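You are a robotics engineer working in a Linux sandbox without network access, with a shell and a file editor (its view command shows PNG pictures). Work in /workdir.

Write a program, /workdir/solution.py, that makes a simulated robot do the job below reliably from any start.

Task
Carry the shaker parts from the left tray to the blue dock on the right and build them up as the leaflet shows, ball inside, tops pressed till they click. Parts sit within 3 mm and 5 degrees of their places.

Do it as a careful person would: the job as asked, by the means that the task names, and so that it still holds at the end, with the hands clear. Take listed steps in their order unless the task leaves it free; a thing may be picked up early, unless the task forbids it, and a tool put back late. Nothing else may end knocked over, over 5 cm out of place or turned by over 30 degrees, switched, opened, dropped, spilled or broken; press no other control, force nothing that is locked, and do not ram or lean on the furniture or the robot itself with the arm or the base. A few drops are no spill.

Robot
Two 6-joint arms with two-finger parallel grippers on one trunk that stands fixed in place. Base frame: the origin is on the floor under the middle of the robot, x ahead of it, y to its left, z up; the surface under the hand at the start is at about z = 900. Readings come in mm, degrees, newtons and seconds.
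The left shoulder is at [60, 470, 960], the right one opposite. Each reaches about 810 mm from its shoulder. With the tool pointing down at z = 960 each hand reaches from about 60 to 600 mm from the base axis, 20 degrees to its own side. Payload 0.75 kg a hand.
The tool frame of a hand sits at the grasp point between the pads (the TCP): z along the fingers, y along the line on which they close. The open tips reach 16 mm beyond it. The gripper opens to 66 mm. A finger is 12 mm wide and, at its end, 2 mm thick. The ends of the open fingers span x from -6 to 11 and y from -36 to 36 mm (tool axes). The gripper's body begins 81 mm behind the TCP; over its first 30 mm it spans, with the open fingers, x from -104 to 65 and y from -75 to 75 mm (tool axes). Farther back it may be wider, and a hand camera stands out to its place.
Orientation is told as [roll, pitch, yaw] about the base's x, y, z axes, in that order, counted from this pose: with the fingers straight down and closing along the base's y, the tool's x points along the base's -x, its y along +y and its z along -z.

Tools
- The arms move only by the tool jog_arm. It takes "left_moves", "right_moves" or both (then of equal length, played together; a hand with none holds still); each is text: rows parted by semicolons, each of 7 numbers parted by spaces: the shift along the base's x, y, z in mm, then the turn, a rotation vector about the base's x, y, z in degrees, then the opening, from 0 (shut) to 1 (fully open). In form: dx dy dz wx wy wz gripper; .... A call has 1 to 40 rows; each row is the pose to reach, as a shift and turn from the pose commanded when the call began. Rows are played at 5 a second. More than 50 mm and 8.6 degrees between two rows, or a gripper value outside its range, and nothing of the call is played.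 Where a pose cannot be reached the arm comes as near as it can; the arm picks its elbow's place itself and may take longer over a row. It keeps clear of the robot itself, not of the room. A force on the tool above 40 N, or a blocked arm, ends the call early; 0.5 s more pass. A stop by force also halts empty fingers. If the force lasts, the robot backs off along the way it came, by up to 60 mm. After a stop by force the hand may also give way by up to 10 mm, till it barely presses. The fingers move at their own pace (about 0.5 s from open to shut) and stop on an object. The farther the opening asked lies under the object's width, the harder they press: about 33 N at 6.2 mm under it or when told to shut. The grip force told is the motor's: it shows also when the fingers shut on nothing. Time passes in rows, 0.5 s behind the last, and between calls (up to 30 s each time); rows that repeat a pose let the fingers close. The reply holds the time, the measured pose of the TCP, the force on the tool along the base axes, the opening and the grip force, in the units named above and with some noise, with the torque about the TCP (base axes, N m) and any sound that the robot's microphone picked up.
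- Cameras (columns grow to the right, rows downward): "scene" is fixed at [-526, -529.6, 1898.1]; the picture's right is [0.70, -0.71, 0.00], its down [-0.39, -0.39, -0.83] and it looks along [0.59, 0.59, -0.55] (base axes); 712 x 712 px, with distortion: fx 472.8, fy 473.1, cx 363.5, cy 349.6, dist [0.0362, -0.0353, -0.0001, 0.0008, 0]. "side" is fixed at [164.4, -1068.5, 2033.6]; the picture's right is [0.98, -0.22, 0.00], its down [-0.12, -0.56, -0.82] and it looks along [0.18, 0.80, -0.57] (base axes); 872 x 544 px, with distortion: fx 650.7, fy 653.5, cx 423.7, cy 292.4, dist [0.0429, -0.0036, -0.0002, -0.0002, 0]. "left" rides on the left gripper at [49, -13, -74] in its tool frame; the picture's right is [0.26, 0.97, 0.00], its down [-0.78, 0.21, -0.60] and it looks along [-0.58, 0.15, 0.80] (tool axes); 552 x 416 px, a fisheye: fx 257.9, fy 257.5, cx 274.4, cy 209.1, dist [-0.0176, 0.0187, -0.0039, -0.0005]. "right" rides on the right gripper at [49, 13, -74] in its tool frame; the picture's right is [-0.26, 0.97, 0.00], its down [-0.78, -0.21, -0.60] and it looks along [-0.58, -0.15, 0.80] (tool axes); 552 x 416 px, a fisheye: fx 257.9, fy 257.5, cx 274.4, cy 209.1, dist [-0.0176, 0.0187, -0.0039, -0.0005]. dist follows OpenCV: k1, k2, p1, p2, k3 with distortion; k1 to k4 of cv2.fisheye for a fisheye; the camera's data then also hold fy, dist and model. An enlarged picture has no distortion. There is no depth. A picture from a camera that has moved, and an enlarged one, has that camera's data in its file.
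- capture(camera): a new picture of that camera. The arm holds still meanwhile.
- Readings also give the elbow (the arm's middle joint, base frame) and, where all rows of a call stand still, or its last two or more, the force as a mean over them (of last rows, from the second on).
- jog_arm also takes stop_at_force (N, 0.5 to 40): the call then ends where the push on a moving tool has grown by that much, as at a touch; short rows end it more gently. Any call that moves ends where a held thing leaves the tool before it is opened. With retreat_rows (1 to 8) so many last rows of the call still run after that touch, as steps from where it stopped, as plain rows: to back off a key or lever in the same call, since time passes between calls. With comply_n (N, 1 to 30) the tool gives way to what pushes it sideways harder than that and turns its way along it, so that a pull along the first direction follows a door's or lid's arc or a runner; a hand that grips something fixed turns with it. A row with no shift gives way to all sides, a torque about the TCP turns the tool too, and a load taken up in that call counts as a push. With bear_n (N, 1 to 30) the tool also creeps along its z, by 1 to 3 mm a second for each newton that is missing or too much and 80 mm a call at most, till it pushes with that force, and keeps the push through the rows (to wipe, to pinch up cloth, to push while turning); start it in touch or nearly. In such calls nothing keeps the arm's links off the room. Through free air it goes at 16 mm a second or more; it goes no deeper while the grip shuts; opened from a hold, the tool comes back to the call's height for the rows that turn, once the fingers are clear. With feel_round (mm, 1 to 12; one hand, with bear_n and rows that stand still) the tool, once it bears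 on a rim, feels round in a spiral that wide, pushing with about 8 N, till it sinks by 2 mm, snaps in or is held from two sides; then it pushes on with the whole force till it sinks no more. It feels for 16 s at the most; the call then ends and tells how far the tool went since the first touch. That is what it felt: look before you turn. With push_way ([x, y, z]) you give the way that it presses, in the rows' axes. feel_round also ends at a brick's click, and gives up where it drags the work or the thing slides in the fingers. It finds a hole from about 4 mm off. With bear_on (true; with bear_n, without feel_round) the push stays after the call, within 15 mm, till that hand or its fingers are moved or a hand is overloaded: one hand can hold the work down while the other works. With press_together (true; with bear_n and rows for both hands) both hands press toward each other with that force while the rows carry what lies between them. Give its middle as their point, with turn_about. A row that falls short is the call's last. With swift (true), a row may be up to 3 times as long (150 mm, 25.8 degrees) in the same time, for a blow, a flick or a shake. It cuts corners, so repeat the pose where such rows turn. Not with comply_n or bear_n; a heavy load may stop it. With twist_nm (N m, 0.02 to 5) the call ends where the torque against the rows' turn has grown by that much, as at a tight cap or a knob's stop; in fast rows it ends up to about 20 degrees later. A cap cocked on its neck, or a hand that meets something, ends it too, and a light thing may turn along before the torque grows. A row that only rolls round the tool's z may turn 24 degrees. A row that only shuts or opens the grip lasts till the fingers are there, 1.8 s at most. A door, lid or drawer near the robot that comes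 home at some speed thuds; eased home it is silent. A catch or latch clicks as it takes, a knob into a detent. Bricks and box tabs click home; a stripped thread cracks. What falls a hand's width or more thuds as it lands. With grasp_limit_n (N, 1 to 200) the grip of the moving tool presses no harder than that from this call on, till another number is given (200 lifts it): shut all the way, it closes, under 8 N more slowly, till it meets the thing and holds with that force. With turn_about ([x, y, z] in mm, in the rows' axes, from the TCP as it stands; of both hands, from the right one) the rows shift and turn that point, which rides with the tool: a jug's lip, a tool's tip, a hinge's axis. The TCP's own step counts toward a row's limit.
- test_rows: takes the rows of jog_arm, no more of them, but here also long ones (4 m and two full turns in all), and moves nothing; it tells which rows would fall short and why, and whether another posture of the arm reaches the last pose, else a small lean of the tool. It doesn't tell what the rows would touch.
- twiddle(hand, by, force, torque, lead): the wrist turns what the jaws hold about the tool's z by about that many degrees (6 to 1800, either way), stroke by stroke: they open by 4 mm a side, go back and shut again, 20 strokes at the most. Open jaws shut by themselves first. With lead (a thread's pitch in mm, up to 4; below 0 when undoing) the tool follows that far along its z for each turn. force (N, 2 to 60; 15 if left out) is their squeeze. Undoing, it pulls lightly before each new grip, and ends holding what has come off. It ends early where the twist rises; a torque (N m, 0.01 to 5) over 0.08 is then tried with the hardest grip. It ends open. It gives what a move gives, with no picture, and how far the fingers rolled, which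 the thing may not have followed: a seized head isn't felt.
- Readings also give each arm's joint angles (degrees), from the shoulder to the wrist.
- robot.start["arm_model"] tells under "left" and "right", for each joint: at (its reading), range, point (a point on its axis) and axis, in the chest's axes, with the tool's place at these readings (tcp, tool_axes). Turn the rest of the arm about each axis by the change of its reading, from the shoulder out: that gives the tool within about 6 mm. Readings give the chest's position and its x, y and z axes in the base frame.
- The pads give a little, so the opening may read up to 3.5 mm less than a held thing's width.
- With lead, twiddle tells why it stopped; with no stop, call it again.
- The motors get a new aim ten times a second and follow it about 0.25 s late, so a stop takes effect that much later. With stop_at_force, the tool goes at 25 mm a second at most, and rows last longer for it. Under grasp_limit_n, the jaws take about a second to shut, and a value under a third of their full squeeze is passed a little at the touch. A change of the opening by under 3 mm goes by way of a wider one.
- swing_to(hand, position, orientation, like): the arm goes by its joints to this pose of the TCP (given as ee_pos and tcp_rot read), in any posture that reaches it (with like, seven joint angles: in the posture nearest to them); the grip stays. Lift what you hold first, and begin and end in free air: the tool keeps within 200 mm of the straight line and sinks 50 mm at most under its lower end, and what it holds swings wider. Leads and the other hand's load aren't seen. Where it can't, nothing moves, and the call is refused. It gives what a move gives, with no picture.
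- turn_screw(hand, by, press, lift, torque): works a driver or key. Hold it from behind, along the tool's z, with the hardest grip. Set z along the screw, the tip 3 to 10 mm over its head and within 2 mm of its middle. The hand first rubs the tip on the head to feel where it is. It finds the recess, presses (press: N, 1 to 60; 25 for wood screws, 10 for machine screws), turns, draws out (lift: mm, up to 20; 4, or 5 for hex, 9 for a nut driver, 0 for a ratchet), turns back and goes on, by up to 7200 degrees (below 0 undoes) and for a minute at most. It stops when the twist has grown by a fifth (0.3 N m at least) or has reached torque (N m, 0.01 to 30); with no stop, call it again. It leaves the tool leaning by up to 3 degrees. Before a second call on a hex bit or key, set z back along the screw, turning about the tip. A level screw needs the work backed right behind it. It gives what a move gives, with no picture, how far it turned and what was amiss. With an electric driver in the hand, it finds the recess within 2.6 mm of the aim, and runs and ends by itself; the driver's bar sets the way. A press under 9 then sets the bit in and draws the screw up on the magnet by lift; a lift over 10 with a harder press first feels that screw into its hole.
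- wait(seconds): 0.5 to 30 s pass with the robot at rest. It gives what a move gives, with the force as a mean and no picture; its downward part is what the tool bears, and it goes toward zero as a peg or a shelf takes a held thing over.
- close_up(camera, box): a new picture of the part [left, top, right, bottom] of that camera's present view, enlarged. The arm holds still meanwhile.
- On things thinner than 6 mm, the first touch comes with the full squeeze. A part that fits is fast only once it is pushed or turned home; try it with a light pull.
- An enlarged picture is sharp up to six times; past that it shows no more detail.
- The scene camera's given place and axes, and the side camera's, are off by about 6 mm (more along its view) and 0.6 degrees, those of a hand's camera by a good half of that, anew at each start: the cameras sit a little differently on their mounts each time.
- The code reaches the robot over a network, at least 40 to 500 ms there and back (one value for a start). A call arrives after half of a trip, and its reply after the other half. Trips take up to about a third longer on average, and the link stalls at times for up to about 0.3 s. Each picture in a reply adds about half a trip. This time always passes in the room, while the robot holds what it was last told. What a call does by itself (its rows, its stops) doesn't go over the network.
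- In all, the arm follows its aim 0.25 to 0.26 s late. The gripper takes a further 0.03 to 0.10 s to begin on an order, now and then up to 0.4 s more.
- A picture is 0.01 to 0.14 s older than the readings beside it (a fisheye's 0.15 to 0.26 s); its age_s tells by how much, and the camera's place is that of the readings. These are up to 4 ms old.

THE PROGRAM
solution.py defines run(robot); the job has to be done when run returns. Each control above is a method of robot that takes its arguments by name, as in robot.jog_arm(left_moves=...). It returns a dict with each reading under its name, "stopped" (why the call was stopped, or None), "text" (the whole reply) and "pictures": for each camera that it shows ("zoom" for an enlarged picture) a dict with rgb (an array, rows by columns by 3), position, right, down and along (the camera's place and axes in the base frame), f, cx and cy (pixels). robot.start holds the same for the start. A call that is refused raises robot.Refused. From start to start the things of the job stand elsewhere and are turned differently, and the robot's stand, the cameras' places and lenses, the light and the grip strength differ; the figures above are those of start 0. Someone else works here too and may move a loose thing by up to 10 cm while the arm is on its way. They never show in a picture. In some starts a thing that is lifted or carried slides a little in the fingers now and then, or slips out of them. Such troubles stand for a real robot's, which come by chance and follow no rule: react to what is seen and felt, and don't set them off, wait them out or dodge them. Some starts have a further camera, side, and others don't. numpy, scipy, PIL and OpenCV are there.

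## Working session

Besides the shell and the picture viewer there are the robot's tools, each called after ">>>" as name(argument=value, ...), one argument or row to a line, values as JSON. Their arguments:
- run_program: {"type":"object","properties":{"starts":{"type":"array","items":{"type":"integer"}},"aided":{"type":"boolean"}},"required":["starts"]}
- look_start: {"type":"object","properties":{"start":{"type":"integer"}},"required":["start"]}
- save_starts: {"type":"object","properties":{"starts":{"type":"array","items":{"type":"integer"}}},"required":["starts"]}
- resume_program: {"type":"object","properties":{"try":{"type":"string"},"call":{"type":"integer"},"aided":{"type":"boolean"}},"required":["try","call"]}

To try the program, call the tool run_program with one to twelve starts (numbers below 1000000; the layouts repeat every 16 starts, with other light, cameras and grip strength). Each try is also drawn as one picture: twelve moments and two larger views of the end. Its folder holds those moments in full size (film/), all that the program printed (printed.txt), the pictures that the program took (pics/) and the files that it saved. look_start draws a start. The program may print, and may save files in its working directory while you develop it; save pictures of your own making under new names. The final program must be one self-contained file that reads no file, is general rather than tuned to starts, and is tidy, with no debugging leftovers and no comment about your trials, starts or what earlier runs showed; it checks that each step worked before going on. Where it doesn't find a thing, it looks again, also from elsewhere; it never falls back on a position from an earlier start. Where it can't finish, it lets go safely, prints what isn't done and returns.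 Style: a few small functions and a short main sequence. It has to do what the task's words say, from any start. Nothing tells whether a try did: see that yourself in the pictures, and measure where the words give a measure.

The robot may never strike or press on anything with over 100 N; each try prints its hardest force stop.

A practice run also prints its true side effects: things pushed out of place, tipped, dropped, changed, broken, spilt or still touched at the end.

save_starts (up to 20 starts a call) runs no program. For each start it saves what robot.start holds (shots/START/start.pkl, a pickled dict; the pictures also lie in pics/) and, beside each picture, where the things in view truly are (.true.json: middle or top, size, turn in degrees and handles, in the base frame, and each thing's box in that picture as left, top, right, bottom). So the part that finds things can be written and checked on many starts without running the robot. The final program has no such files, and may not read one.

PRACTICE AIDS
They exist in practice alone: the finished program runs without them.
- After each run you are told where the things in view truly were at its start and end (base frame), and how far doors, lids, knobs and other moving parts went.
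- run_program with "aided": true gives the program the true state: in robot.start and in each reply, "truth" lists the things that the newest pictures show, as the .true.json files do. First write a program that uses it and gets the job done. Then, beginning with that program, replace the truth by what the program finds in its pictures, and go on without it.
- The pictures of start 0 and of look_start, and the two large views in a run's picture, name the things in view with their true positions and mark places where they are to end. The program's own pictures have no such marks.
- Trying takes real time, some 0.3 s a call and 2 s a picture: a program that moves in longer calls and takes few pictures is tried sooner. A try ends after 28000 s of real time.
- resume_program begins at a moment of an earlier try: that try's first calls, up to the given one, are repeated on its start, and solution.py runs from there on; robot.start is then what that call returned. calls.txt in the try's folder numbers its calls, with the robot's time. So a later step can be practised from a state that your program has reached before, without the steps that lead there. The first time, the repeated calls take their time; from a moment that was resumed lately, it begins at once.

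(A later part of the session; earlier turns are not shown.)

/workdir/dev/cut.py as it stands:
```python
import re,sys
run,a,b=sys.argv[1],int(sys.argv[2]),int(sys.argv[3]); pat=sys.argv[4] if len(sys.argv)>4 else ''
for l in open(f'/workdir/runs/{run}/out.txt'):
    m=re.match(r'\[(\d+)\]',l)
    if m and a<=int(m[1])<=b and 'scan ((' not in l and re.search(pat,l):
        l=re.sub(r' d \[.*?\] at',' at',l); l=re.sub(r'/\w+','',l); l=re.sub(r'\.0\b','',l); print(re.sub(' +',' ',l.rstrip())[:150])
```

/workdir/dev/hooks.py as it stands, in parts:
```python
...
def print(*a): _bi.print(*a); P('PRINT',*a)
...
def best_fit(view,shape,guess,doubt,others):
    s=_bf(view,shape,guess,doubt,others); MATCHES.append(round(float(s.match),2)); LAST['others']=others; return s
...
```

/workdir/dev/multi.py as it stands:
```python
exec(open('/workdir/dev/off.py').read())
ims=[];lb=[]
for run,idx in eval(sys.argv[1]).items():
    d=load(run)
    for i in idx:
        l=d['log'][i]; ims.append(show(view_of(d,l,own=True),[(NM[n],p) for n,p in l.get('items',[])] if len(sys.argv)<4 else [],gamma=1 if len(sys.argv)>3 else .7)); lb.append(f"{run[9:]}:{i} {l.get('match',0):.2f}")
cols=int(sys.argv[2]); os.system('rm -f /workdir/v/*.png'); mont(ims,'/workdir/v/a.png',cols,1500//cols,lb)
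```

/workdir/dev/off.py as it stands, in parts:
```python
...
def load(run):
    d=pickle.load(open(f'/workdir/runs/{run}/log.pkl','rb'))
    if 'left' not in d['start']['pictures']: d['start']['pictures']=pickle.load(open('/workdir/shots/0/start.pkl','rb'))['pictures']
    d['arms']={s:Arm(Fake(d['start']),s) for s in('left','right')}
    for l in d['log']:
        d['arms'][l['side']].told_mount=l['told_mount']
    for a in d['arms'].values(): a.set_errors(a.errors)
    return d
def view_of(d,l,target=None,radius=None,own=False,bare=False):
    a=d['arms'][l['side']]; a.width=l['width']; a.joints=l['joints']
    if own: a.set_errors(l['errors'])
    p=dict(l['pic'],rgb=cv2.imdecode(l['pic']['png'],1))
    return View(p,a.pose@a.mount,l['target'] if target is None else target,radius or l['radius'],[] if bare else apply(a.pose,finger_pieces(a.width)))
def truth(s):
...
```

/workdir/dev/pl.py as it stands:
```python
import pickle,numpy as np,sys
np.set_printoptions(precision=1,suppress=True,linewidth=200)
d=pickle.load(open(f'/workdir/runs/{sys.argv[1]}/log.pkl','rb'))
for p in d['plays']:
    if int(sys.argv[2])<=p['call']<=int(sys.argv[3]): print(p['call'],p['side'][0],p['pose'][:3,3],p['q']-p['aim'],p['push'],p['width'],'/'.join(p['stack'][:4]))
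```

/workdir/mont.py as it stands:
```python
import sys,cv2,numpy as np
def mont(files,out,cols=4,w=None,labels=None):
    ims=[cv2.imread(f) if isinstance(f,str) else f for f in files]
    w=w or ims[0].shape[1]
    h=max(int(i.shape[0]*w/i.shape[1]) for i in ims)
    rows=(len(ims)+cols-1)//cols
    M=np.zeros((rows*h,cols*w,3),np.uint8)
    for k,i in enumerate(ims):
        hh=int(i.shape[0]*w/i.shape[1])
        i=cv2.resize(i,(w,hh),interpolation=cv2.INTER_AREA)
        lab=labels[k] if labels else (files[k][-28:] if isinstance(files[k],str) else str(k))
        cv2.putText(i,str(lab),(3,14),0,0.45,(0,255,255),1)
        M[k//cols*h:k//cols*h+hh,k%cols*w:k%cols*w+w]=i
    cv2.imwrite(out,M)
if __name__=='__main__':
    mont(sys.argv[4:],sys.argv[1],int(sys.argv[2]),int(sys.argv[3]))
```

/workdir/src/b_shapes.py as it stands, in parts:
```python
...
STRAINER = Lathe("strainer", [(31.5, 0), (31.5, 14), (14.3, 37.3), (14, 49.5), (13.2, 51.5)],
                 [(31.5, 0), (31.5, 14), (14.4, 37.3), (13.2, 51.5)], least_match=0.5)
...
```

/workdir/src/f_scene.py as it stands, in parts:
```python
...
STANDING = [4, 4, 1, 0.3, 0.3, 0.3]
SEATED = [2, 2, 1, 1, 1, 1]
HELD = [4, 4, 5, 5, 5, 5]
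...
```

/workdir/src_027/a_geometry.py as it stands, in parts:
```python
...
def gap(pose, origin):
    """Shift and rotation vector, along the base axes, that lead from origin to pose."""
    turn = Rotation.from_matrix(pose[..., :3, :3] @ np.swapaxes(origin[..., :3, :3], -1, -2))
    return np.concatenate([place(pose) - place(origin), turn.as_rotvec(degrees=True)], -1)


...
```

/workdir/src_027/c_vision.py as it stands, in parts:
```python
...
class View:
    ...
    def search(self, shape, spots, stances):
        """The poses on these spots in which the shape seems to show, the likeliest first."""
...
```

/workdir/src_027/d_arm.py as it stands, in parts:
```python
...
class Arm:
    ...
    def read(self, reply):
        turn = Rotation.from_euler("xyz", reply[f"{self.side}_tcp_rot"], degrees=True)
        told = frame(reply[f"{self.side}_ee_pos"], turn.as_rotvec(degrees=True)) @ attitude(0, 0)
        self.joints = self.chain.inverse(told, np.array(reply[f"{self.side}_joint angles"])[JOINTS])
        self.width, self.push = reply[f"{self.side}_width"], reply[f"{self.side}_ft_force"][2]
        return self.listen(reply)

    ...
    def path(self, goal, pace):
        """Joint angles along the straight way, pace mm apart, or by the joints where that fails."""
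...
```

```bash
cd /workdir && cat src/h_job.py; cat dev/build.sh; cat dev/sh.py; cat dev/off.py; ls dev
```

```text
# ---------------------------------------------------------------- the job

TOPS = (STRAINER, CAP)


def drop_off(scene, part):
    """Where the part's foot is when the hand lets go of it. The fingers cannot open down in the tin."""
    base, height = STEPS[part]
    return place(scene.poses[base] @ frame(UP * (TIN.height - 19 if part is BALL else height)))


def shift(scene, part):
    """Put the part down between the arms, as upright as one grasp can get it."""
    middle, spot, pose = scene.lane(0, 10), scene.spot(part), scene.poses[part]
    for target in np.linspace(middle, spot, int(norm(spot - middle) / 250) + 1, endpoint=False):
        scan(scene, target)
    scene.put(part, pose)
    targets = free_spot(scene, part, scene.arms)
    options = [(*plan(scene, arm, part, targets), arm) for arm in scene.arms]
    cost, grasp, arm = min(options, key=lambda option: option[0])
    if cost > HOPELESS:
        raise Trouble(f"neither hand can get at the {part.name}")
    pick(scene, arm, part, grasp)
    set_down(scene, arm, targets)
    if part is scene.fallen:
        find(scene, part)
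    else:
        scene.poses[part] = measure(scene, arm, part, (frame(scene.spot(part)), STANDING))


def fetch(scene, part):
    """Get the part upright into the right hand, by way of the counter where that takes it."""
    for bearable in [EASY] + 4 * [AWKWARD]:
        cost, grasp = plan(scene, scene.right, part, frame(drop_off(scene, part)) @ SPINS)
        if cost < bearable and lean(scene.poses[part]) < 30:
            return pick(scene, scene.right, part, grasp)
        shift(scene, part)
    raise Trouble(f"the right hand cannot get at the {part.name}")


def bring_over(scene, part):
    """Carry the part to just above its base, which is measured anew. Gives the pose to lower it to."""
    arm, base = scene.right, STEPS[part][0]
    target = placing(scene, arm, frame(drop_off(scene, part)) @ SPINS)
    goal, clear = target @ inv(arm.hold), (scene.poses[base] - target)[2, 3] + base.height + 12
    aside = frame(25 * (part is STRAINER) * np.cross(goal[:3, 1], UP))    # or it would hide the tin
    travel(scene, arm, raised(aside @ goal, clear + 14))
    scene.poses[base] = measure(scene, arm, MOUTH if base is TIN else base, (scene.poses[base], SEATED))
    target = frame(drop_off(scene, part) - place(target)) @ target
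    arm.move(raised(target @ inv(arm.hold), clear + 6), 15)
    check_hold(scene, arm)
    arm.settle(raised(target @ inv(arm.hold), clear), 1.5)
    return target


def put_in_ball(scene):
    """Centre the ball in the tin's mouth, against which its outline shows best, and let it go."""
    arm, target = scene.right, bring_over(scene, BALL)
    target = raised(target, GRIP[BALL] - apply(inv(arm.hold), PAD)[0, 2])
    arm.land(target @ inv(arm.hold), beyond=-9)
    check_hold(scene, arm)
    arm.land(target @ inv(arm.hold), beyond=0)
    arm.grip(girth(BALL) + 4)
    arm.grip(girth(BALL) - 11, 2)
    arm.move(raised(arm.pose, 50), 8)
    if holding(arm):
        raise Trouble("the ball stayed in the hand")
    scene.poses[BALL], arm.load = scene.goal(BALL), None


def put_on(scene, part):
    """Put the part onto its base, and press it home if it is a top."""
    arm = scene.right
    for _ in range(4):
        target = bring_over(scene, part)
        arm.land(target @ inv(arm.hold))
        check_hold(scene, arm)
        goal = target @ inv(arm.hold)
        if gap(arm.pose, goal)[2] < 5:
            if part in TOPS:
                arm.press(goal)
            arm.relax(goal)
            return release(scene, arm)
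        arm.relax(arm.pose)
    raise Trouble(f"the {part.name} does not go onto the {STEPS[part][0].name}")


def tamp(scene, part):
    """Press a top that lies loose on its base home with the fingertips."""
    arm, top = scene.right, place(scene.poses[part]) + UP * part.height
    goal = frame(top) @ attitude(bearing(top - arm.shoulder), 0) @ frame(-TIP)
    travel(scene, arm, raised(goal, 30))
    arm.grip(12)
    arm.settle(raised(goal, 8), 1.5)
    arm.land(goal)
    arm.press(goal)
    arm.relax(goal)
    arm.move(raised(goal, 30), 8)


def sits_right(scene, part):
    pose = scene.poses[part]
    return lean(pose) < 4 and norm(place(pose - scene.goal(part))) < (9 if part is BALL else 3)


def seen_at_goal(scene, part):
    """Whether the part shows at or about its place, from one side or another."""
    arm, goal, seen = scene.right, scene.goal(part), False
    guesses = [(goal, STANDING)] if part is BALL else [(goal, SEATED), (raised(goal, 6), ASKEW)]
    for swing in (0, -50, 50):
        approach(scene, arm, part.centre(goal), swing, *((0, 260) if part is BALL else (35, 200)))
        sighting = sight(scene, arm, part, *guesses)
        if sighting.match > part.least_match:
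            scene.poses[part], seen = sighting.pose, True
        if sighting.match < 0.3 or seen and sits_right(scene, part):
            break
    return seen


def verify(scene, part):
    if not (seen_at_goal(scene, part) and sits_right(scene, part)):
        scene.built = [other for other in scene.built if other is not part]
        scene.upset(part)
        raise Trouble(f"the {part.name} does not sit right")


def install(scene, part):
    """One step of the leaflet. After a mishap, the part may have got to its place by itself."""
    near = part in scene.poses and norm(place(scene.poses[part] - scene.goal(part))[:2]) < 80
    if not (near and seen_at_goal(scene, part)):
        find(scene, part)
    if not sits_right(scene, part):
        fetch(scene, part)
        scene.right.clicked = False
        if part is BALL:
            put_in_ball(scene)
        else:
            put_on(scene, part)
        verify(scene, part)
    if part in TOPS and not scene.right.clicked:
        tamp(scene, part)
        if not scene.right.clicked:
            raise Trouble(f"the {part.name} did not click")
    scene.built.append(part)
    scene.right.clicked = False


def let_go(scene, arm):
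    """Put what the hand still holds on the counter, and take the hand away."""
    part = arm.load
    if holding(arm):
        set_down(scene, arm, free_spot(scene, part, [arm]))
    elif part:
        scene.poses[part], arm.load = frame(scene.on_ground(place(arm.pose)[None])[0]), None
    if part:
        scene.upset(part)
    park(scene, arm)


def take_stock(scene):
    """After a mishap: empty the hands, and see whether tray and dock lie where they did."""
    for arm in scene.arms:
        let_go(scene, arm)
    for arm, plate in [(scene.left, TRAY), (scene.right, DOCK)]:
        known = scene.plates[plate]
        view = look(scene, arm, place(known), plate.radius + 100, 0, 20, 1.3 * plate.radius + 200)
        if (sighting := sight_slab(view, plate, known, 0.1)) and norm(gap(sighting.pose, known)) > 3:
            scene.put_plate(plate, sighting.pose)


def persist(scene, part, mishaps):
    for attempt in range(10):
        try:
            if attempt:
                take_stock(scene)
            return install(scene, part)
        except Lost:
            raise
        except mishaps as trouble:
            print(f"Mishap: {trouble}.")
    raise Lost(f"too many mishaps with the {part.name}")


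def run(robot):
    scene, mishaps = Scene(Arm(robot, "left"), Arm(robot, "right")), (Trouble, robot.Refused)
    try:
        calibrate(scene)
        for part in STEPS:
            persist(scene, part, mishaps)
        verify(scene, CAP)    # it stays in place only as long as the whole shaker does
    except mishaps as trouble:
        print(f"Giving up: {trouble}.")
    for arm in scene.arms:
        try:
            let_go(scene, arm)
        except mishaps as trouble:
            print(f"The {arm.side} hand could not be put away: {trouble}.")
    undone = [part.name for part in STEPS if part not in scene.built]
    print(f"Not done: {', '.join(undone)}." if undone else "The shaker is built.")
cd /workdir
case $1 in
 fast) (cat src/*.py dev/hooks.py; python dev/known.py; [ -n "$2" ] && cat $2) > solution.py;;
 full) cat src/*.py dev/hooks.py $2 > solution.py;;
 final) cat src/*.py > solution.py;;
esac
python -c "import solution"
exec(open('/workdir/dev/off.py').read())
d=load(sys.argv[1]); idx=eval(sys.argv[2]) if len(sys.argv)>2 else range(len(d['log']))
cols=int(sys.argv[3]) if len(sys.argv)>3 else 6
ims=[];lb=[]
for i in idx:
    if i>=len(d['log']): break
    l=d['log'][i]; ims.append(show(view_of(d,l,own=True),[(NM[n],p) for n,p in l.get('items',[])] if len(sys.argv)<5 else [],k=1 if cols>3 else 2)); lb.append(f"{i} {l['side'][0]} {l.get('match',0):.2f} {[n for n in l['stack'] if n not in('sight','sightings','measure','remeasure')][0]}")
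os.system('rm -f /workdir/v/*.png'); mont(ims,'/workdir/v/a.png',cols,1680//cols,lb)
"""offline helpers"""
import sys,glob,pickle,json,os
sys.path[:0]=['/workdir']
from mont import mont
for _f in sorted(glob.glob('/workdir/src/*.py')): exec(compile(open(_f).read(),_f,'exec'))
np.set_printoptions(precision=2,suppress=True,linewidth=200)
class Fake:
    def __init__(s,st): s.start=st
    def wait(s,**k): return s.start
    def capture(s,camera): return s.start
def load(run):
    d=pickle.load(open(f'/workdir/runs/{run}/log.pkl','rb'))
    if 'left' not in d['start']['pictures']: d['start']['pictures']=pickle.load(open('/workdir/shots/0/start.pkl','rb'))['pictures']
    d['arms']={s:Arm(Fake(d['start']),s) for s in('left','right')}
    for l in d['log']:
        d['arms'][l['side']].told_mount=l['told_mount']
    for a in d['arms'].values(): a.set_errors(a.errors)
    return d
def view_of(d,l,target=None,radius=None,own=False,bare=False):
    a=d['arms'][l['side']]; a.width=l['width']; a.joints=l['joints']
    if own: a.set_errors(l['errors'])
    p=dict(l['pic'],rgb=cv2.imdecode(l['pic']['png'],1))
    return View(p,a.pose@a.mount,l['target'] if target is None else target,radius or l['radius'],[] if bare else apply(a.pose,finger_pieces(a.width)))
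def truth(s):
    T={}
    for k in os.listdir('/workdir/shots'):
      if int(k)%16==s%16:
        for f in glob.glob(f'/workdir/shots/{k}/pics/*.true.json'):
            for t in json.load(open(f))['things']:
                if t['name']=='plastic cup': T.setdefault('cups',{})[tuple(t['centre'])]=t
                else: T[t['name']]=t
    return T
def show(v,items=(),gamma=.7,k=1):
    im=(255*(v.rgb/255)**gamma).astype(np.uint8)[...,::-1].copy(); im[v.clear==0]=im[v.clear==0]//2+np.uint8([60,0,0])
    im=cv2.resize(im,None,fx=k,fy=k)
    for n,(shape,pose) in enumerate(items):
        for u in v.outline(shape,pose)[1]: cv2.circle(im,tuple(np.round(((u+.5)*k-.5)*16).astype(int).tolist()),10,[(0,255,0),(0,0,255),(255,255,0),(0,255,255),(255,0,255),(255,128,0)][min(n,5)],-1,cv2.LINE_AA,4)
    return np.ascontiguousarray(np.rot90(im,-1))
NM={s.name:s for s in [*SHAPES,MOUTH,DOCK,TRAY]}
CAL.pkl
KNOWN.pkl
PAIRS.pkl
X.pkl
an1.py
an2.py
ball.py
ball2.py
base.py
build.sh
cal.py
cal1.pkl
cal2.py
caldata.py
caltest.py
cand.py
cut.py
det.py
drop.py
ev.py
exp1.py
exp2.py
exp3.py
exp4.py
exp5.py
exp6.py
exp7.py
exp8.py
exp9.py
expball.py
explib.py
fallen.py
fitlib.py
flip.py
hollow.py
hooks.py
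known.py
landrep.py
leaf.py
lk.py
mk.py
multi.py
obs.pkl
off.py
pairs.py
pairs2.py
pl.py
plantest.py
prof.py
rep.sh
replay.py
rim.py
rim2.py
rim3.py
sh.py
slides.py
sub.py
t.py
vario.py
```

```bash
cd /workdir && python dev/sh.py 031_start4807 "[76,78,81,82,83,95,96,97]" 4 && python dev/pl.py 031_start4807 330 350 | cut -c1-200
```

```text
331 l [ 365.   156.  1040.6] [ 0.2  0.2 -0.2 -0.3  0.3 -0.3] 2.7 65.8 follow/travel/pick/shift
332 l [ 364.8  156.2 1010. ] [ 0.2  0.   0.1 -0.3  0.1  0.4] 1.9 65.8 follow/move/travel/pick
335 l [ 364.6  156.4 1009.2] [ 0.2  0.1  0.3 -0.3  0.   0.3] 1.7 65.8 grip/pick/shift/fetch
336 l [364.2 155.8 992.4] [ 0.2 -0.3  0.5 -0.4 -0.3  0.2] 1.8 65.8 follow/move/pick/shift
339 l [363.7 156.3 989. ] [ 0.2  0.1  0.5 -0.3  0.1  0.2] -0.4 42.6 grip/pick/shift/fetch
340 l [364.3 155.7 961.6] [ 0.2  0.  -0.2 -0.3  0.4  0.5] 1.9 42.6 follow/move/pick/shift
341 l [363.8 155.8 956.7] [ 0.3  1.3 -0.  -0.1  0.2  0.1] 1.0 42.6 follow/move/settle/pick
342 l [364.3 156.3 956.7] [ 0.2  1.6  0.6 -0.  -0.1 -0.2] -1.1 42.6 follow/move/settle/pick
343 l [364.5 156.5 957.3] [ 0.2  1.8  0.8  0.1 -0.2 -0.4] -2.4 42.6 follow/move/settle/pick
346 l [ 364.2  158.1 1103.4] [ 0.2  0.1  0.6 -0.3 -0.   0. ] -4.3 42.6 follow/move/park/let_go
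347 l [ 245.2  430.2 1204.5] [ 0.4  0.9 -0.2 -0.1  0.3  0.2] 2.9 42.6 follow/travel/park/let_go
348 l [ 313.3  268.5 1218.4] [-0.   0.1  0.5 -0.2 -0.   0.1] -6.6 42.6 follow/travel/approach/look
349 l [ 313.3  268.5 1218.5] [-0.   0.1  0.5 -0.2  0.   0.1] -0.4 65.6 grip/approach/look/take_stock
```

View /workdir/v/a.png

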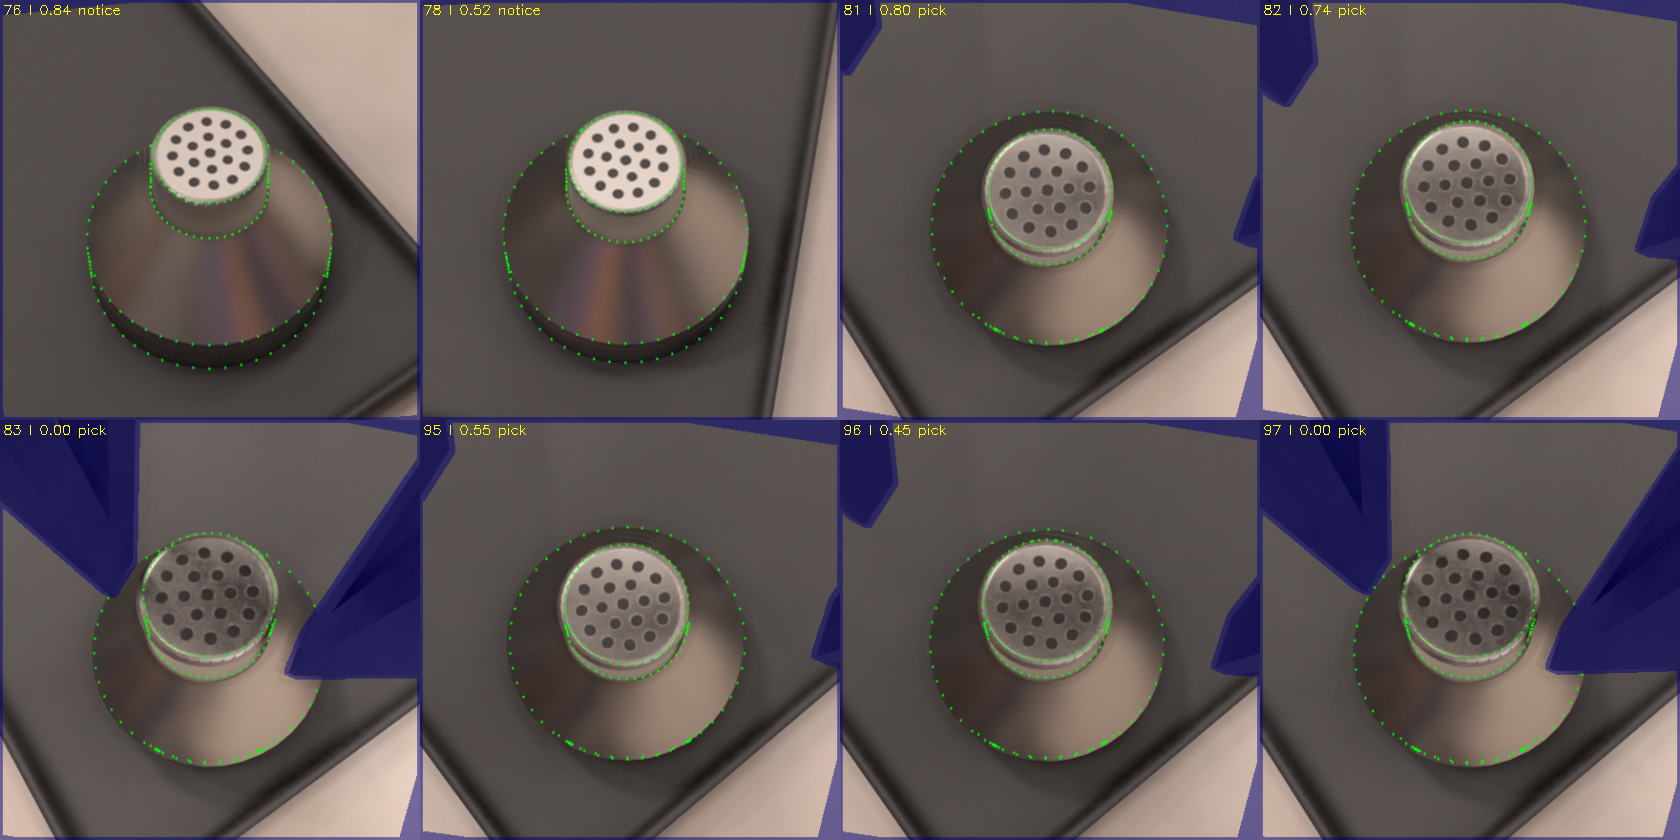

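```bash
cd /workdir && cat dev/hooks.py | head -90; cat > /tmp/t1.py <<'E'
exec(open('/workdir/dev/off.py').read())
d=load('031_start4807')
for i,l in enumerate(d['log']):
    if 'remeasure' in l['stack'] and l.get('items') and l['items'][0][0]=='strainer':
        v=view_of(d,l,own=True); p=l['items'][0][1]
        out=[]
        for doubt in (STANDING,SEATED,HELD,[4,4,3,1,1,1]):
            s=best_fit(v,STRAINER,p,doubt,())
            out.append(f"{s.match:.2f} {gap(s.pose,p)[:5].round(1)}")
        print(i,f"{l.get('match',0):.2f}",' | '.join(out))
E
python /tmp/t1.py
```

```text
# ======== development hooks
import pickle as _pk, time as _time, sys as _sys, builtins as _bi
np.set_printoptions(precision=2,suppress=True,linewidth=200)
LOG=[]; PLAYS=[]; OUT={}; CALLS=[0]; LAST={}
def P(*a): _bi.print(f'[{CALLS[0]}]',*a,file=open('out.txt','a'))
def print(*a): _bi.print(*a); P('PRINT',*a)
def _stack(n=9):
    f=_sys._getframe(2); o=[]
    while f and len(o)<n:
        if not f.f_code.co_name.startswith(('_','<')): o.append(f.f_code.co_name)
        f=f.f_back
    return o
TN={"tin's mouth":'shaker tin','tin':'shaker tin','ball':'chilling ball','strainer':'strainer top','cap':'shaker cap','jigger':'copper jigger'}
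class _Spy:
    def __init__(s,r): s._r=r; s.start=r.start; s.Refused=r.Refused
    def __getattr__(s,n):
        f=getattr(s._r,n)
        def _g(**k):
            CALLS[0]+=1; r=f(**k)
            if r.get('heard'): P('HEARD',r['heard'],n,_stack(4),r.get('right_ft_force'))
            if r.get('stopped'): P('STOPPED',r['stopped'],_stack())
            if 'short' in r.get('text',''): P('TEXT',r['text'][:400])
            if n in('capture','close_up'):
                LAST['truth']=r.get('truth') or []
                for t in LAST['truth']:
                    if t['name'] in TN.values() and t['centre'][2]<890: raise Lost('dev: off the counter')
                    if t['name'] in('shaker dock','drying tray'):
                        o=LAST.setdefault(t['name'],t['centre'])
                        if norm(np.subtract(o,t['centre']))>2.5: P('MOVED',t['name'],o,t['centre']); LAST[t['name']]=t['centre']
            LAST['clock']=r.get('clock',LAST.get('clock')); return r
        return _g
_vinit=View.__init__
def _vi(self,picture,*a,**k):
    _vinit(self,picture,*a,**k); self.picture=picture
View.__init__=_vi
_snap=Arm.snap
def _sn(self,target,radius,*a,**k):
    v=_snap(self,target,radius,*a,**k)
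    p=dict(v.picture); p['png']=cv2.imencode('.png',p.pop('rgb'))[1]
    LOG.append(dict(side=self.side,joints=self.joints,errors=self.errors,width=self.width,target=np.array(target),radius=radius,pic=p,pose=self.pose,camera=v.camera,told_mount=self.told_mount,call=CALLS[0],stack=_stack(),truth=LAST.get('truth')))
    return v
Arm.snap=_sn
_play=Arm.play
def _pl(self,*a,**k):
    try: return _play(self,*a,**k)
    finally: PLAYS.append(dict(side=self.side,q=self.joints,aim=self.aim,pose=self.pose,push=self.push,width=self.width,call=CALLS[0],stack=_stack()))
Arm.play=_pl
_bf=best_fit; MATCHES=[]
def best_fit(view,shape,guess,doubt,others):
    s=_bf(view,shape,guess,doubt,others); MATCHES.append(round(float(s.match),2)); LAST['others']=others; return s
_sight=sight
def sight(scene,arm,shape,*guesses):
    MATCHES.clear(); s=_sight(scene,arm,shape,*guesses); (guess,doubt),others=guesses[0],LAST['others']; t=[(t['centre'],t.get('tilt')) for t in LAST.get('truth',[]) if t['name']==TN.get(shape.name)]
    LOG[-1].update(items=[(shape.name,s.pose)],match=s.match,guess=guess,doubt=doubt,others=[(o.name,p) for o,p in others])
    P(f'  #{len(LOG)-1}',LOG[-1]['side'][0],'/'.join([n for n in LOG[-1]['stack'] if n not in('sight','sightings','measure','remeasure')][:2]),shape.name,'%.2f'%s.match,*([MATCHES] if len(MATCHES)>1 else []),'d',gap(s.pose,guess)[:5],'at',place(s.pose@shape.middle).round(1),'lean %.1f'%lean(s.pose),*t)
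    return s
def _trace(name,fmt):
    f=globals()[name]
    def _w(*a,**k):
        r=f(*a,**k); P(name,fmt(a,r)); return r
    globals()[name]=_w
_trace('scan',lambda a,r:(a[1:3],[s.name for s in a[0].poses if s in a[0].loose()],len(a[0].cups)))
_trace('pick',lambda a,r:(a[1].side,a[2].name,'tilt %.0f width %.1f'%(180-lean(a[3]),a[1].width)))
_trace('free_spot',lambda a,r:a[1].centre(r[0]))
_trace('plan',lambda a,r:(a[1].side,a[2].name,'%.1f'%r[0],'tilt %.0f'%(180-lean(r[1]))))
_trace('placing',lambda a,r:'lean %.0f tilt %.0f'%(lean(r),180-lean(r@inv(a[1].hold))))
_trace('seen_at_goal',lambda a,r:(a[1].name,r))
_trace('tamp',lambda a,r:a[1].name)
_land=Arm.land
def _ld(self,goal,*a,**k):
    _land(self,goal,*a,**k); P('landed',gap(self.pose,goal)[:3],self.push)
Arm.land=_ld
_trace('install',lambda a,r:(a[1].name,LAST['clock']))
_cal=calibrate
def calibrate(scene):
    key=round(float(np.sum(scene.left.robot.start['pictures']['scene']['position']))+scene.left.robot.start['pictures']['scene']['f'],1)
    if key in globals().get('KNOWN',{}):
        c=Calibration([scene.left,scene.right]); c.plates={DOCK:None,TRAY:None}; c.assume(np.array(KNOWN[key]))
        for pl,po in c.plates.items(): scene.put_plate(pl,po)
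    else: _cal(scene)
    OUT['key']=key; OUT['x']=np.concatenate([scene.left.errors,scene.right.errors]+[(*p[:2,3],bearing(p[:3,0])) for p in scene.plates.values()]); P('calibrated',OUT['x'][36:])
_run=run
def run(robot):
    t=_time.time()
    try: _run(_Spy(robot))
    finally:
        P('real %.0f cpu %.0f'%(_time.time()-t,_time.process_time()),'pictures',len(LOG))
        st=dict(robot.start); st['pictures']={k:dict(v,rgb=np.zeros(v['rgb'].shape[:2]+(0,))) for k,v in st.get('pictures',{}).items()}
81 0.80 0.82 [-0.6 -0.3  1.   0.1 -0.1] | 0.78 [-0.6 -0.3  1.   0.1 -0.1] | 0.88 [-0.6 -0.3  1.3  0.1 -0.4] | 0.85 [-0.7 -0.3  1.4  0.   0.4]
82 0.74 0.75 [-0.6 -0.5  1.   0.  -0. ] | 0.85 [-0.6 -0.5  1.1 -0.3  0.3] | 0.89 [-0.5 -0.5  1.2  0.2 -0.5] | 0.87 [-0.7 -0.6  1.5 -0.3  0.2]
83 0.00 0.74 [-0.8 -0.7  0.1  0.1 -0.1] | 0.86 [-0.7 -0.7  1.   0.2 -0.5] | 0.89 [-0.6 -0.7  1.5  0.3 -0.6] | 0.88 [-0.6 -0.7  1.4  0.2 -0.6]
95 0.55 0.89 [-0.8  0.   0.8  0.  -0.1] | 0.89 [-0.8  0.   0.8  0.1 -0.2] | 0.88 [-0.8  0.   1.   0.1 -0.3] | 0.89 [-0.8  0.   1.   0.1 -0.2]
96 0.45 0.88 [-0.6 -0.6  0.8  0.1 -0.2] | 0.86 [-0.5 -0.6  0.8  0.1 -0.3] | 0.87 [-0.7 -0.6  1.1  0.1  0.6] | 0.87 [-0.7 -0.7  1.2 -0.4  0.4]
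97 0.00 0.86 [-0.6 -0.9  1.   0.1 -0.1] | 0.85 [-0.6 -0.9  1.1  0.1 -0.3] | 0.87 [-0.5 -0.9  1.3  0.2 -0.4] | 0.89 [-0.6 -0.9  1.3  0.2 -0.3]
105 0.72 0.88 [-0.7 -0.4  1.1  0.1 -0.1] | 0.78 [-0.7 -0.4  1.1  0.1 -0. ] | 0.89 [-0.7 -0.4  1.4  0.2 -0.4] | 0.85 [-0.8 -0.5  1.6 -0.1  0.5]
106 0.72 0.83 [-0.8 -0.5  1.   0.  -0.2] | 0.83 [-0.7 -0.5  1.3  0.1 -0.4] | 0.87 [-0.7 -0.5  1.6  0.1 -0.5] | 0.83 [-0.8 -0.6  1.8 -0.4  0.2]
107 0.00 0.79 [-0.8 -0.5  0.1  0.  -0.1] | 0.80 [-0.7 -0.6  0.3  0.  -0.4] | 0.88 [-0.6 -0.5  1.6  0.3 -0.6] | 0.87 [-0.6 -0.5  1.5  0.2 -0.5]
118 0.55 0.88 [-0.9 -0.   0.9  0.1 -0.1] | 0.87 [-0.8 -0.   1.   0.1 -0.2] | 0.86 [-0.9 -0.   1.2  0.2 -0.2] | 0.87 [-0.9 -0.   1.2  0.2 -0.2]
119 0.53 0.85 [-0.8 -0.4  0.9  0.  -0.2] | 0.85 [-0.7 -0.4  1.   0.1 -0.3] | 0.87 [-0.9 -0.4  1.4  0.4  0.6] | 0.85 [-0.8 -0.5  1.5 -0.3  0.3]
120 0.00 0.83 [-0.8 -0.7  0.6  0.  -0.1] | 0.82 [-0.7 -0.7  0.6  0.  -0.3] | 0.86 [-0.7 -0.6  1.3  0.2 -0.4] | 0.88 [-0.7 -0.6  1.3  0.2 -0.4]
129 0.73 0.89 [-0.7 -0.2  1.   0.1 -0.1] | 0.87 [-0.6 -0.1  1.   0.1 -0.3] | 0.87 [-0.6 -0.2  1.2  0.1 -0.4] | 0.86 [-0.6 -0.2  1.2  0.1 -0.3]
130 0.68 0.83 [-0.6 -0.5  1.   0.1 -0.1] | 0.87 [-0.6 -0.5  1.   0.1 -0.5] | 0.87 [-0.7 -0.6  1.6 -0.3  0.4] | 0.88 [-0.6 -0.5  1.3  0.2 -0.4]
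131 0.00 0.78 [-0.8 -0.4  0.1  0.  -0.1] | 0.79 [-0.6 -0.4  0.3  0.1 -0.4] | 0.87 [-0.6 -0.4  1.5  0.3 -0.5] | 0.87 [-0.6 -0.4  1.4  0.2 -0.5]
142 0.53 0.90 [-0.9 -0.2  1.   0.  -0.1] | 0.89 [-0.8 -0.1  1.1  0.1 -0.2] | 0.88 [-0.9 -0.2  1.4  0.1 -0.2] | 0.89 [-0.9 -0.2  1.3  0.1 -0.2]
143 0.53 0.87 [-0.7 -0.5  0.9  0.1 -0.2] | 0.87 [-0.6 -0.5  0.9  0.1 -0.3] | 0.87 [-0.6 -0.5  1.1  0.1 -0.4] | 0.86 [-0.6 -0.5  1.1  0.2 -0.3]
144 0.00 0.86 [-0.7 -0.7  0.7  0.  -0.1] | 0.84 [-0.6 -0.7  0.2  0.  -0.3] | 0.88 [-0.6 -0.7  1.3  0.2 -0.3] | 0.87 [-0.7 -0.7  1.2  0.2 -0.3]
154 0.73 0.87 [-0.7 -0.2  1.   0.1 -0.1] | 0.86 [-0.6 -0.2  1.   0.1 -0.3] | 0.88 [-0.6 -0.2  1.2  0.1 -0.4] | 0.85 [-0.7 -0.3  1.4 -0.2  0.4]
155 0.70 0.73 [-0.6 -0.5  1.   0.  -0. ] | 0.87 [-0.5 -0.5  1.   0.1 -0.5] | 0.87 [-0.5 -0.5  1.2  0.1 -0.5] | 0.86 [-0.6 -0.6  1.4 -0.3  0.2]
156 0.00 0.79 [-0.8 -0.8  0.1  0.  -0.1] | 0.80 [-0.6 -0.8  0.3  0.1 -0.4] | 0.85 [-0.5 -0.9  1.6  0.2 -0.6] | 0.85 [-0.6 -0.8  1.5  0.2 -0.5]
165 0.75 0.88 [-0.6 -0.3  1.1  0.1 -0.1] | 0.85 [-0.6 -0.3  1.2  0.1 -0.2] | 0.88 [-0.6 -0.3  1.4  0.2 -0.4] | 0.85 [-0.6 -0.3  1.5  0.2 -0.3]
166 0.68 0.75 [-0.6 -0.5  1.   0.1  0. ] | 0.86 [-0.7 -0.5  1.1 -0.1  0.3] | 0.89 [-0.5 -0.5  1.3  0.2 -0.5] | 0.87 [-0.7 -0.6  1.5 -0.2  0.3]
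167 0.00 0.77 [-0.9 -0.5  0.2  0.  -0.1] | 0.80 [-0.8 -0.5  0.5  0.2 -0.3] | 0.87 [-0.7 -0.5  1.5  0.3 -0.5] | 0.88 [-0.7 -0.5  1.5  0.2 -0.5]
176 0.78 0.86 [-0.6 -0.4  1.   0.1 -0.1] | 0.80 [-0.7 -0.4  1.1  0.   0.4] | 0.87 [-0.7 -0.4  1.5 -0.1  0.5] | 0.85 [-0.7 -0.4  1.5 -0.   0.5]
177 0.70 0.74 [-0.7 -0.5  1.1  0.   0. ] | 0.84 [-0.7 -0.5  1.2 -0.2  0.3] | 0.86 [-0.6 -0.5  1.4  0.3 -0.6] | 0.86 [-0.8 -0.5  1.7 -0.1  0.3]
178 0.00 0.75 [-1.2 -0.5 -0.   0.  -0.1] | 0.83 [-1.  -0.4  0.8  0.2 -0.5] | 0.84 [-1.  -0.4  1.3  0.3 -0.6] | 0.81 [-1.1 -0.5  1.6 -0.1  0.2]
186 0.80 0.88 [-0.7 -0.3  1.   0.1 -0.2] | 0.86 [-0.6 -0.3  1.1  0.1 -0.4] | 0.88 [-0.6 -0.3  1.3  0.1 -0.4] | 0.86 [-0.6 -0.3  1.3  0.2 -0.3]
187 0.72 0.73 [-0.6 -0.5  1.   0.  -0. ] | 0.84 [-0.6 -0.5  1.1  0.1 -0.4] | 0.87 [-0.6 -0.5  1.3  0.1 -0.6] | 0.82 [-0.7 -0.6  1.5 -0.4  0.2]
188 0.00 0.80 [-1.  -0.5  0.1 -0.  -0.1] | 0.79 [-0.8 -0.5  0.3  0.  -0.4] | 0.88 [-0.7 -0.5  1.6  0.2 -0.5] | 0.88 [-0.7 -0.5  1.6  0.2 -0.5]
```

```bash
cd /workdir && python dev/cut.py 031_start4807 0 300 | cut -c1-200 | head -70
```

```text
[81] calibrated [ 432.73 -418.51 0.82 395.07 242.58 -0.45]
[86] #27 l notice tin 0.76 at [447. 138.3 957.3] lean 0 ([442, 134, 957], 0)
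[87] #28 l notice strainer 0.82 at [359.8 152.5 929.7] lean 0.1 ([355, 150, 930], 0)
[88] #29 l notice ball 0.35 at [374.6 317.6 920. ] lean 0 ([566, 285, 916], 0)
[92] #31 l notice tin 0.85 at [446.1 137.8 957.3] lean 0 ([442, 134, 957], 0)
[93] #32 l notice cup 0.52 at [328.5 134.4 948.1] lean 0.1
[94] #33 l notice cup 0.32 at [326.9 199.4 948. ] lean 0.1
[95] #34 l notice ball 0.91 at [570.3 291.4 916.1] lean 0 ([566, 285, 916], 0)
[95] plan ('right', 'tin', '16.3', 'tilt 55')
[99] #36 l notice cap 0.28 at [292.4 86.6 911.6] lean 0 ([532, 179, 911], 0)
[99] free_spot [364.46 -10. 925.8 ]
[99] plan ('left', 'tin', '1.3', 'tilt 15')
[99] plan ('right', 'tin', '16.3', 'tilt 55')
[102] #37 l pick tin 0.80 at [445.9 138.4 957.2] lean 0 ([442, 134, 957], 0)
[106] #38 l pick tin 0.80 at [445.8 138.4 957. ] lean 0.1 ([442, 134, 957], 0)
[112] #39 l pick tin 0.88 at [446.1 138.6 957.5] lean 0.1 ([442, 134, 957], 0)
[116] #40 l check_hold tin 0.90 [0.9, 0.9] at [445.7 138.2 991.8] lean 0.1 ([442, 134, 991], 0)
[116] pick ('left', 'tin', 'tilt 15 width 54.9')
[116] placing lean 0 tilt 15
[120] #41 l check_hold tin 0.90 [0.9, 0.89] at [365.3 -8.8 994. ] lean 0.6 ([360, -12, 994], 1)
[125] landed [-0.46 -0.33 0.17] 2.8
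[130] #42 l shift tin 0.81 at [363.5 -9.5 953.2] lean 0 ([358, -13, 953], 0)
[130] plan ('right', 'tin', '1', 'tilt 10')
[136] #43 r pick tin 0.84 at [363.5 -11.9 954.3] lean 0.1 ([358, -13, 953], 0)
[140] #44 r pick tin 0.91 at [363.4 -12.5 954. ] lean 0.2 ([358, -13, 953], 0)
[145] #45 r pick tin 0.86 at [363.4 -12.8 953.7] lean 0.3 ([358, -13, 953], 0)
[149] #46 r check_hold tin 0.89 [0.89, 0.88] at [362.8 -13.7 994.1] lean 0.8 ([357, -14, 994], 1)
[149] pick ('right', 'tin', 'tilt 10 width 54.6')
[149] placing lean 0 tilt 10
[153] #47 r bring_over shaker seat 0.86 at [ 431.9 -386.5 928.1] lean 0.2
[156] #48 r check_hold tin 0.86 [0.86, 0.87] at [ 431.2 -386.7 1009.7] lean 0.2 ([420, -388, 1009], 0)
[184] landed [ 1.29 -0.21 0.12] 11.6
[186] #49 r check_hold tin 0.85 [0.85, 0.87] at [ 432.6 -386.2 969.5] lean 0.6 ([422, -388, 969], 0)
[196] #50 r seen_at_goal tin 0.83 [0.83, 0.85] at [ 431.8 -386.4 969.2] lean 0.3 ([421, -388, 969], 0)
[196] seen_at_goal ('tin', True)
[196] install ('tin', 290.9)
[201] #52 l notice cap 0.77 at [537.3 183.1 911.5] lean 0.1 ([532, 179, 911], 0)
[202] #53 l notice ball 0.93 at [570. 289.7 916.2] lean 0 ([566, 285, 916], 0)
[206] #55 l notice strainer 0.26 at [527. 184.8 925.7] lean 0 ([355, 150, 930], 0)
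[207] #56 l notice jigger 0.40 at [515.8 186.3 935.6] lean 0 ([379, 320, 939], 0)
[208] #57 l notice ball 0.92 at [569.4 290.6 916.3] lean 0 ([566, 285, 916], 0)
[208] plan ('right', 'ball', '43673179097.7', 'tilt 0')
[212] #59 l notice cap 0.34 at [294.2 91.4 911.5] lean 0 ([532, 179, 911], 0)
[215] free_spot [366.74 -50. 916. ]
[215] plan ('left', 'ball', '1.7', 'tilt 15')
[215] plan ('right', 'ball', '43673179097.8', 'tilt 0')
[219] #61 l pick ball 0.96 at [568.9 289.7 916.9] lean 0 ([566, 285, 916], 0)
[224] #62 l pick ball 0.98 at [568.5 290. 917.5] lean 0 ([566, 285, 916], 0)
[230] #63 l pick ball 0.79 at [568.8 289.7 917.2] lean 0 ([566, 285, 916], 0)
[234] #64 l check_hold ball 0.70 at [569.2 290.2 940.9] lean 1.1 ([565, 285, 942], 0)
[234] pick ('left', 'ball', 'tilt 15 width 30.6')
[234] placing lean 0 tilt 15
[237] #65 l check_hold ball 0.92 at [366.9 -47.9 961.5] lean 0.7 ([359, -50, 963], 2)
[247] landed [ 0.03 -0.7 -1.45] 8
[254] #66 l shift ball 0.96 at [366.3 -49.9 916.3] lean 0 ([359, -53, 916], 1)
[254] plan ('right', 'ball', '0.1', 'tilt 0')
[259] #67 r pick ball 0.97 at [365.9 -51.3 916.3] lean 0 ([359, -53, 916], 1)
[265] #68 r pick ball 0.97 at [366.1 -51.5 916.3] lean 0 ([359, -53, 916], 1)
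[272] #69 r pick ball 0.79 at [365.9 -51.6 916.4] lean 0 ([359, -53, 916], 1)
[276] #70 r check_hold ball 0.96 at [367.3 -51.2 946.4] lean 0.4 ([360, -52, 947], 1)
[276] pick ('right', 'ball', 'tilt 0 width 30.6')
[276] placing lean 0 tilt 0
[280] #71 r bring_over tin's mouth 0.82 at [ 432.4 -386.3 969.1] lean 0.3 ([421, -388, 969], 0)
[283] #72 r check_hold ball 0.90 at [ 433.3 -386.1 1054.7] lean 0.3 ([420, -388, 1056], 1)
```

```bash
cd /workdir && cat > dev/cups.py <<'E'
exec(open('/workdir/dev/off.py').read())
import re
good=[];bad=[]
for run in sorted(os.listdir('runs')):
    if not re.match(sys.argv[1],run) or not os.path.exists(f'runs/{run}/out.txt'): continue
    m=re.search(r'start(\d+)',run)
    if not m: continue
    T=truth(int(m.group(1))); cups=np.array(list(T.get('cups',{(0,0,0):0})))
    for line in open(f'runs/{run}/out.txt'):
        m=re.search(r'#(\d+) . notice\S* cup ([\d.]+) .* at \[([^\]]*)\]',line)
        if m:
            p=np.array(m.group(3).split(),float); dist=norm((cups-p)[:,:2],axis=1).min()
            (good if dist<25 else bad).append((run,int(m.group(1)),float(m.group(2)),p[:2].tolist(),round(dist)))
print('true',len(good),np.percentile([g[2] for g in good],[0,2,5,10,25,50,75,100]))
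print('false',len(bad),np.percentile([g[2] for g in bad],[0,25,50,75,90,95,100]))
for b in bad:
    if b[2]>0.44: print(b)
E
python dev/cups.py '0(2[0-9]|3[0-9])'
```

```text
true 102 [0.28 0.42 0.57 0.59 0.62 0.65 0.67 0.72]
false 127 [0.2  0.32 0.36 0.41 0.54 0.57 0.63]
('020_start10', 71, 0.58, [415.9, 191.2], 221)
('020_start11', 46, 0.56, [302.2, 279.6], 284)
('020_start14', 35, 0.46, [332.0, 281.5], 238)
('020_start8', 94, 0.55, [218.1, 148.2], 385)
('024_start321', 90, 0.63, [378.0, 226.2], 341)
('024_start322', 224, 0.58, [189.3, 42.3], 590)
('024_start322', 252, 0.45, [276.8, 336.1], 284)
('026_start328', 95, 0.58, [221.0, 151.3], 381)
('026_start328', 169, 0.55, [198.2, 48.8], 486)
('027_start329', 38, 0.54, [324.0, 209.4], 310)
('027_start333', 8, 0.45, [377.5, 257.7], 354)
('027_start334', 11, 0.54, [329.1, 277.1], 243)
('027_start334', 47, 0.56, [266.8, 26.7], 501)
('028_start320', 17, 0.55, [331.2, 291.5], 229)
('028_start332', 45, 0.46, [466.9, 278.3], 232)
('031_start4801', 83, 0.57, [374.8, 229.8], 339)
('031_start4803', 55, 0.45, [284.8, 93.4], 323)
('031_start4804', 89, 0.57, [333.4, 399.1], 129)
('031_start4804', 114, 0.49, [286.1, 212.2], 319)
('031_start4806', 106, 0.55, [330.7, 158.7], 309)
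('031_start4807', 32, 0.52, [328.5, 134.4], 333)
('031_start4807', 91, 0.58, [268.1, 123.7], 361)
('031_start4812', 33, 0.52, [250.0, 288.7], 243)
('031_start4815', 34, 0.54, [260.2, 248.6], 253)
```

```bash
cd /workdir && python dev/multi.py "{'031_start4807':[32,91],'020_start10':[71],'020_start11':[46],'024_start321':[90],'026_start328':[169],'031_start4801':[83],'031_start4804':[89],'031_start4806':[106],'031_start4812':[33],'031_start4815':[34],'027_start334':[47]}" 4; python - <<'E'
exec(open('/workdir/dev/off.py').read())
for s in range(16):
    T=truth(s); print(s,[list(c) for c in T.get('cups',{})],T['drying tray']['centre'],T['shaker dock']['centre'])
E
```

```text
0 [[400.0, 510.0, 944.0], [510.0, 510.0, 944.0], [360.0, 610.0, 944.0], [470.0, 600.0, 944.0]] [402.0, 311.0, 906.0] [420.0, -370.0, 920.0]
1 [[450.0, 560.0, 944.0], [560.0, 560.0, 944.0], [410.0, 660.0, 944.0], [520.0, 650.0, 944.0]] [447.0, 341.0, 906.0] [470.0, -320.0, 920.0]
2 [[350.0, 610.0, 944.0], [460.0, 610.0, 944.0], [310.0, 710.0, 944.0], [420.0, 700.0, 944.0]] [355.0, 385.0, 906.0] [370.0, -270.0, 920.0]
3 [[350.0, 410.0, 944.0], [460.0, 410.0, 944.0], [310.0, 510.0, 944.0], [420.0, 500.0, 944.0]] [341.0, 177.0, 906.0] [370.0, -470.0, 920.0]
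4 [[400.0, 510.0, 944.0], [510.0, 510.0, 944.0], [360.0, 610.0, 944.0], [470.0, 600.0, 944.0]] [405.0, 285.0, 906.0] [420.0, -370.0, 920.0]
5 [[400.0, 510.0, 944.0], [510.0, 510.0, 944.0], [360.0, 610.0, 944.0], [470.0, 600.0, 944.0]] [398.0, 271.0, 906.0] [420.0, -370.0, 920.0]
6 [[360.0, 560.0, 944.0], [470.0, 550.0, 944.0], [400.0, 460.0, 944.0], [510.0, 460.0, 944.0]] [405.0, 235.0, 906.0] [420.0, -420.0, 920.0]
7 [[400.0, 460.0, 944.0], [510.0, 460.0, 944.0], [360.0, 560.0, 944.0], [470.0, 550.0, 944.0]] [392.0, 240.0, 906.0] [420.0, -420.0, 920.0]
8 [[350.0, 510.0, 944.0], [460.0, 510.0, 944.0], [310.0, 610.0, 944.0], [420.0, 600.0, 944.0]] [352.0, 239.0, 906.0] [370.0, -370.0, 920.0]
9 [[400.0, 510.0, 944.0], [510.0, 510.0, 944.0], [360.0, 610.0, 944.0], [470.0, 600.0, 944.0]] [394.0, 272.0, 906.0] [420.0, -370.0, 920.0]Traceback (most recent call last):
  File "<stdin>", line 3, in <module>
KeyError: 'shaker dock'
```

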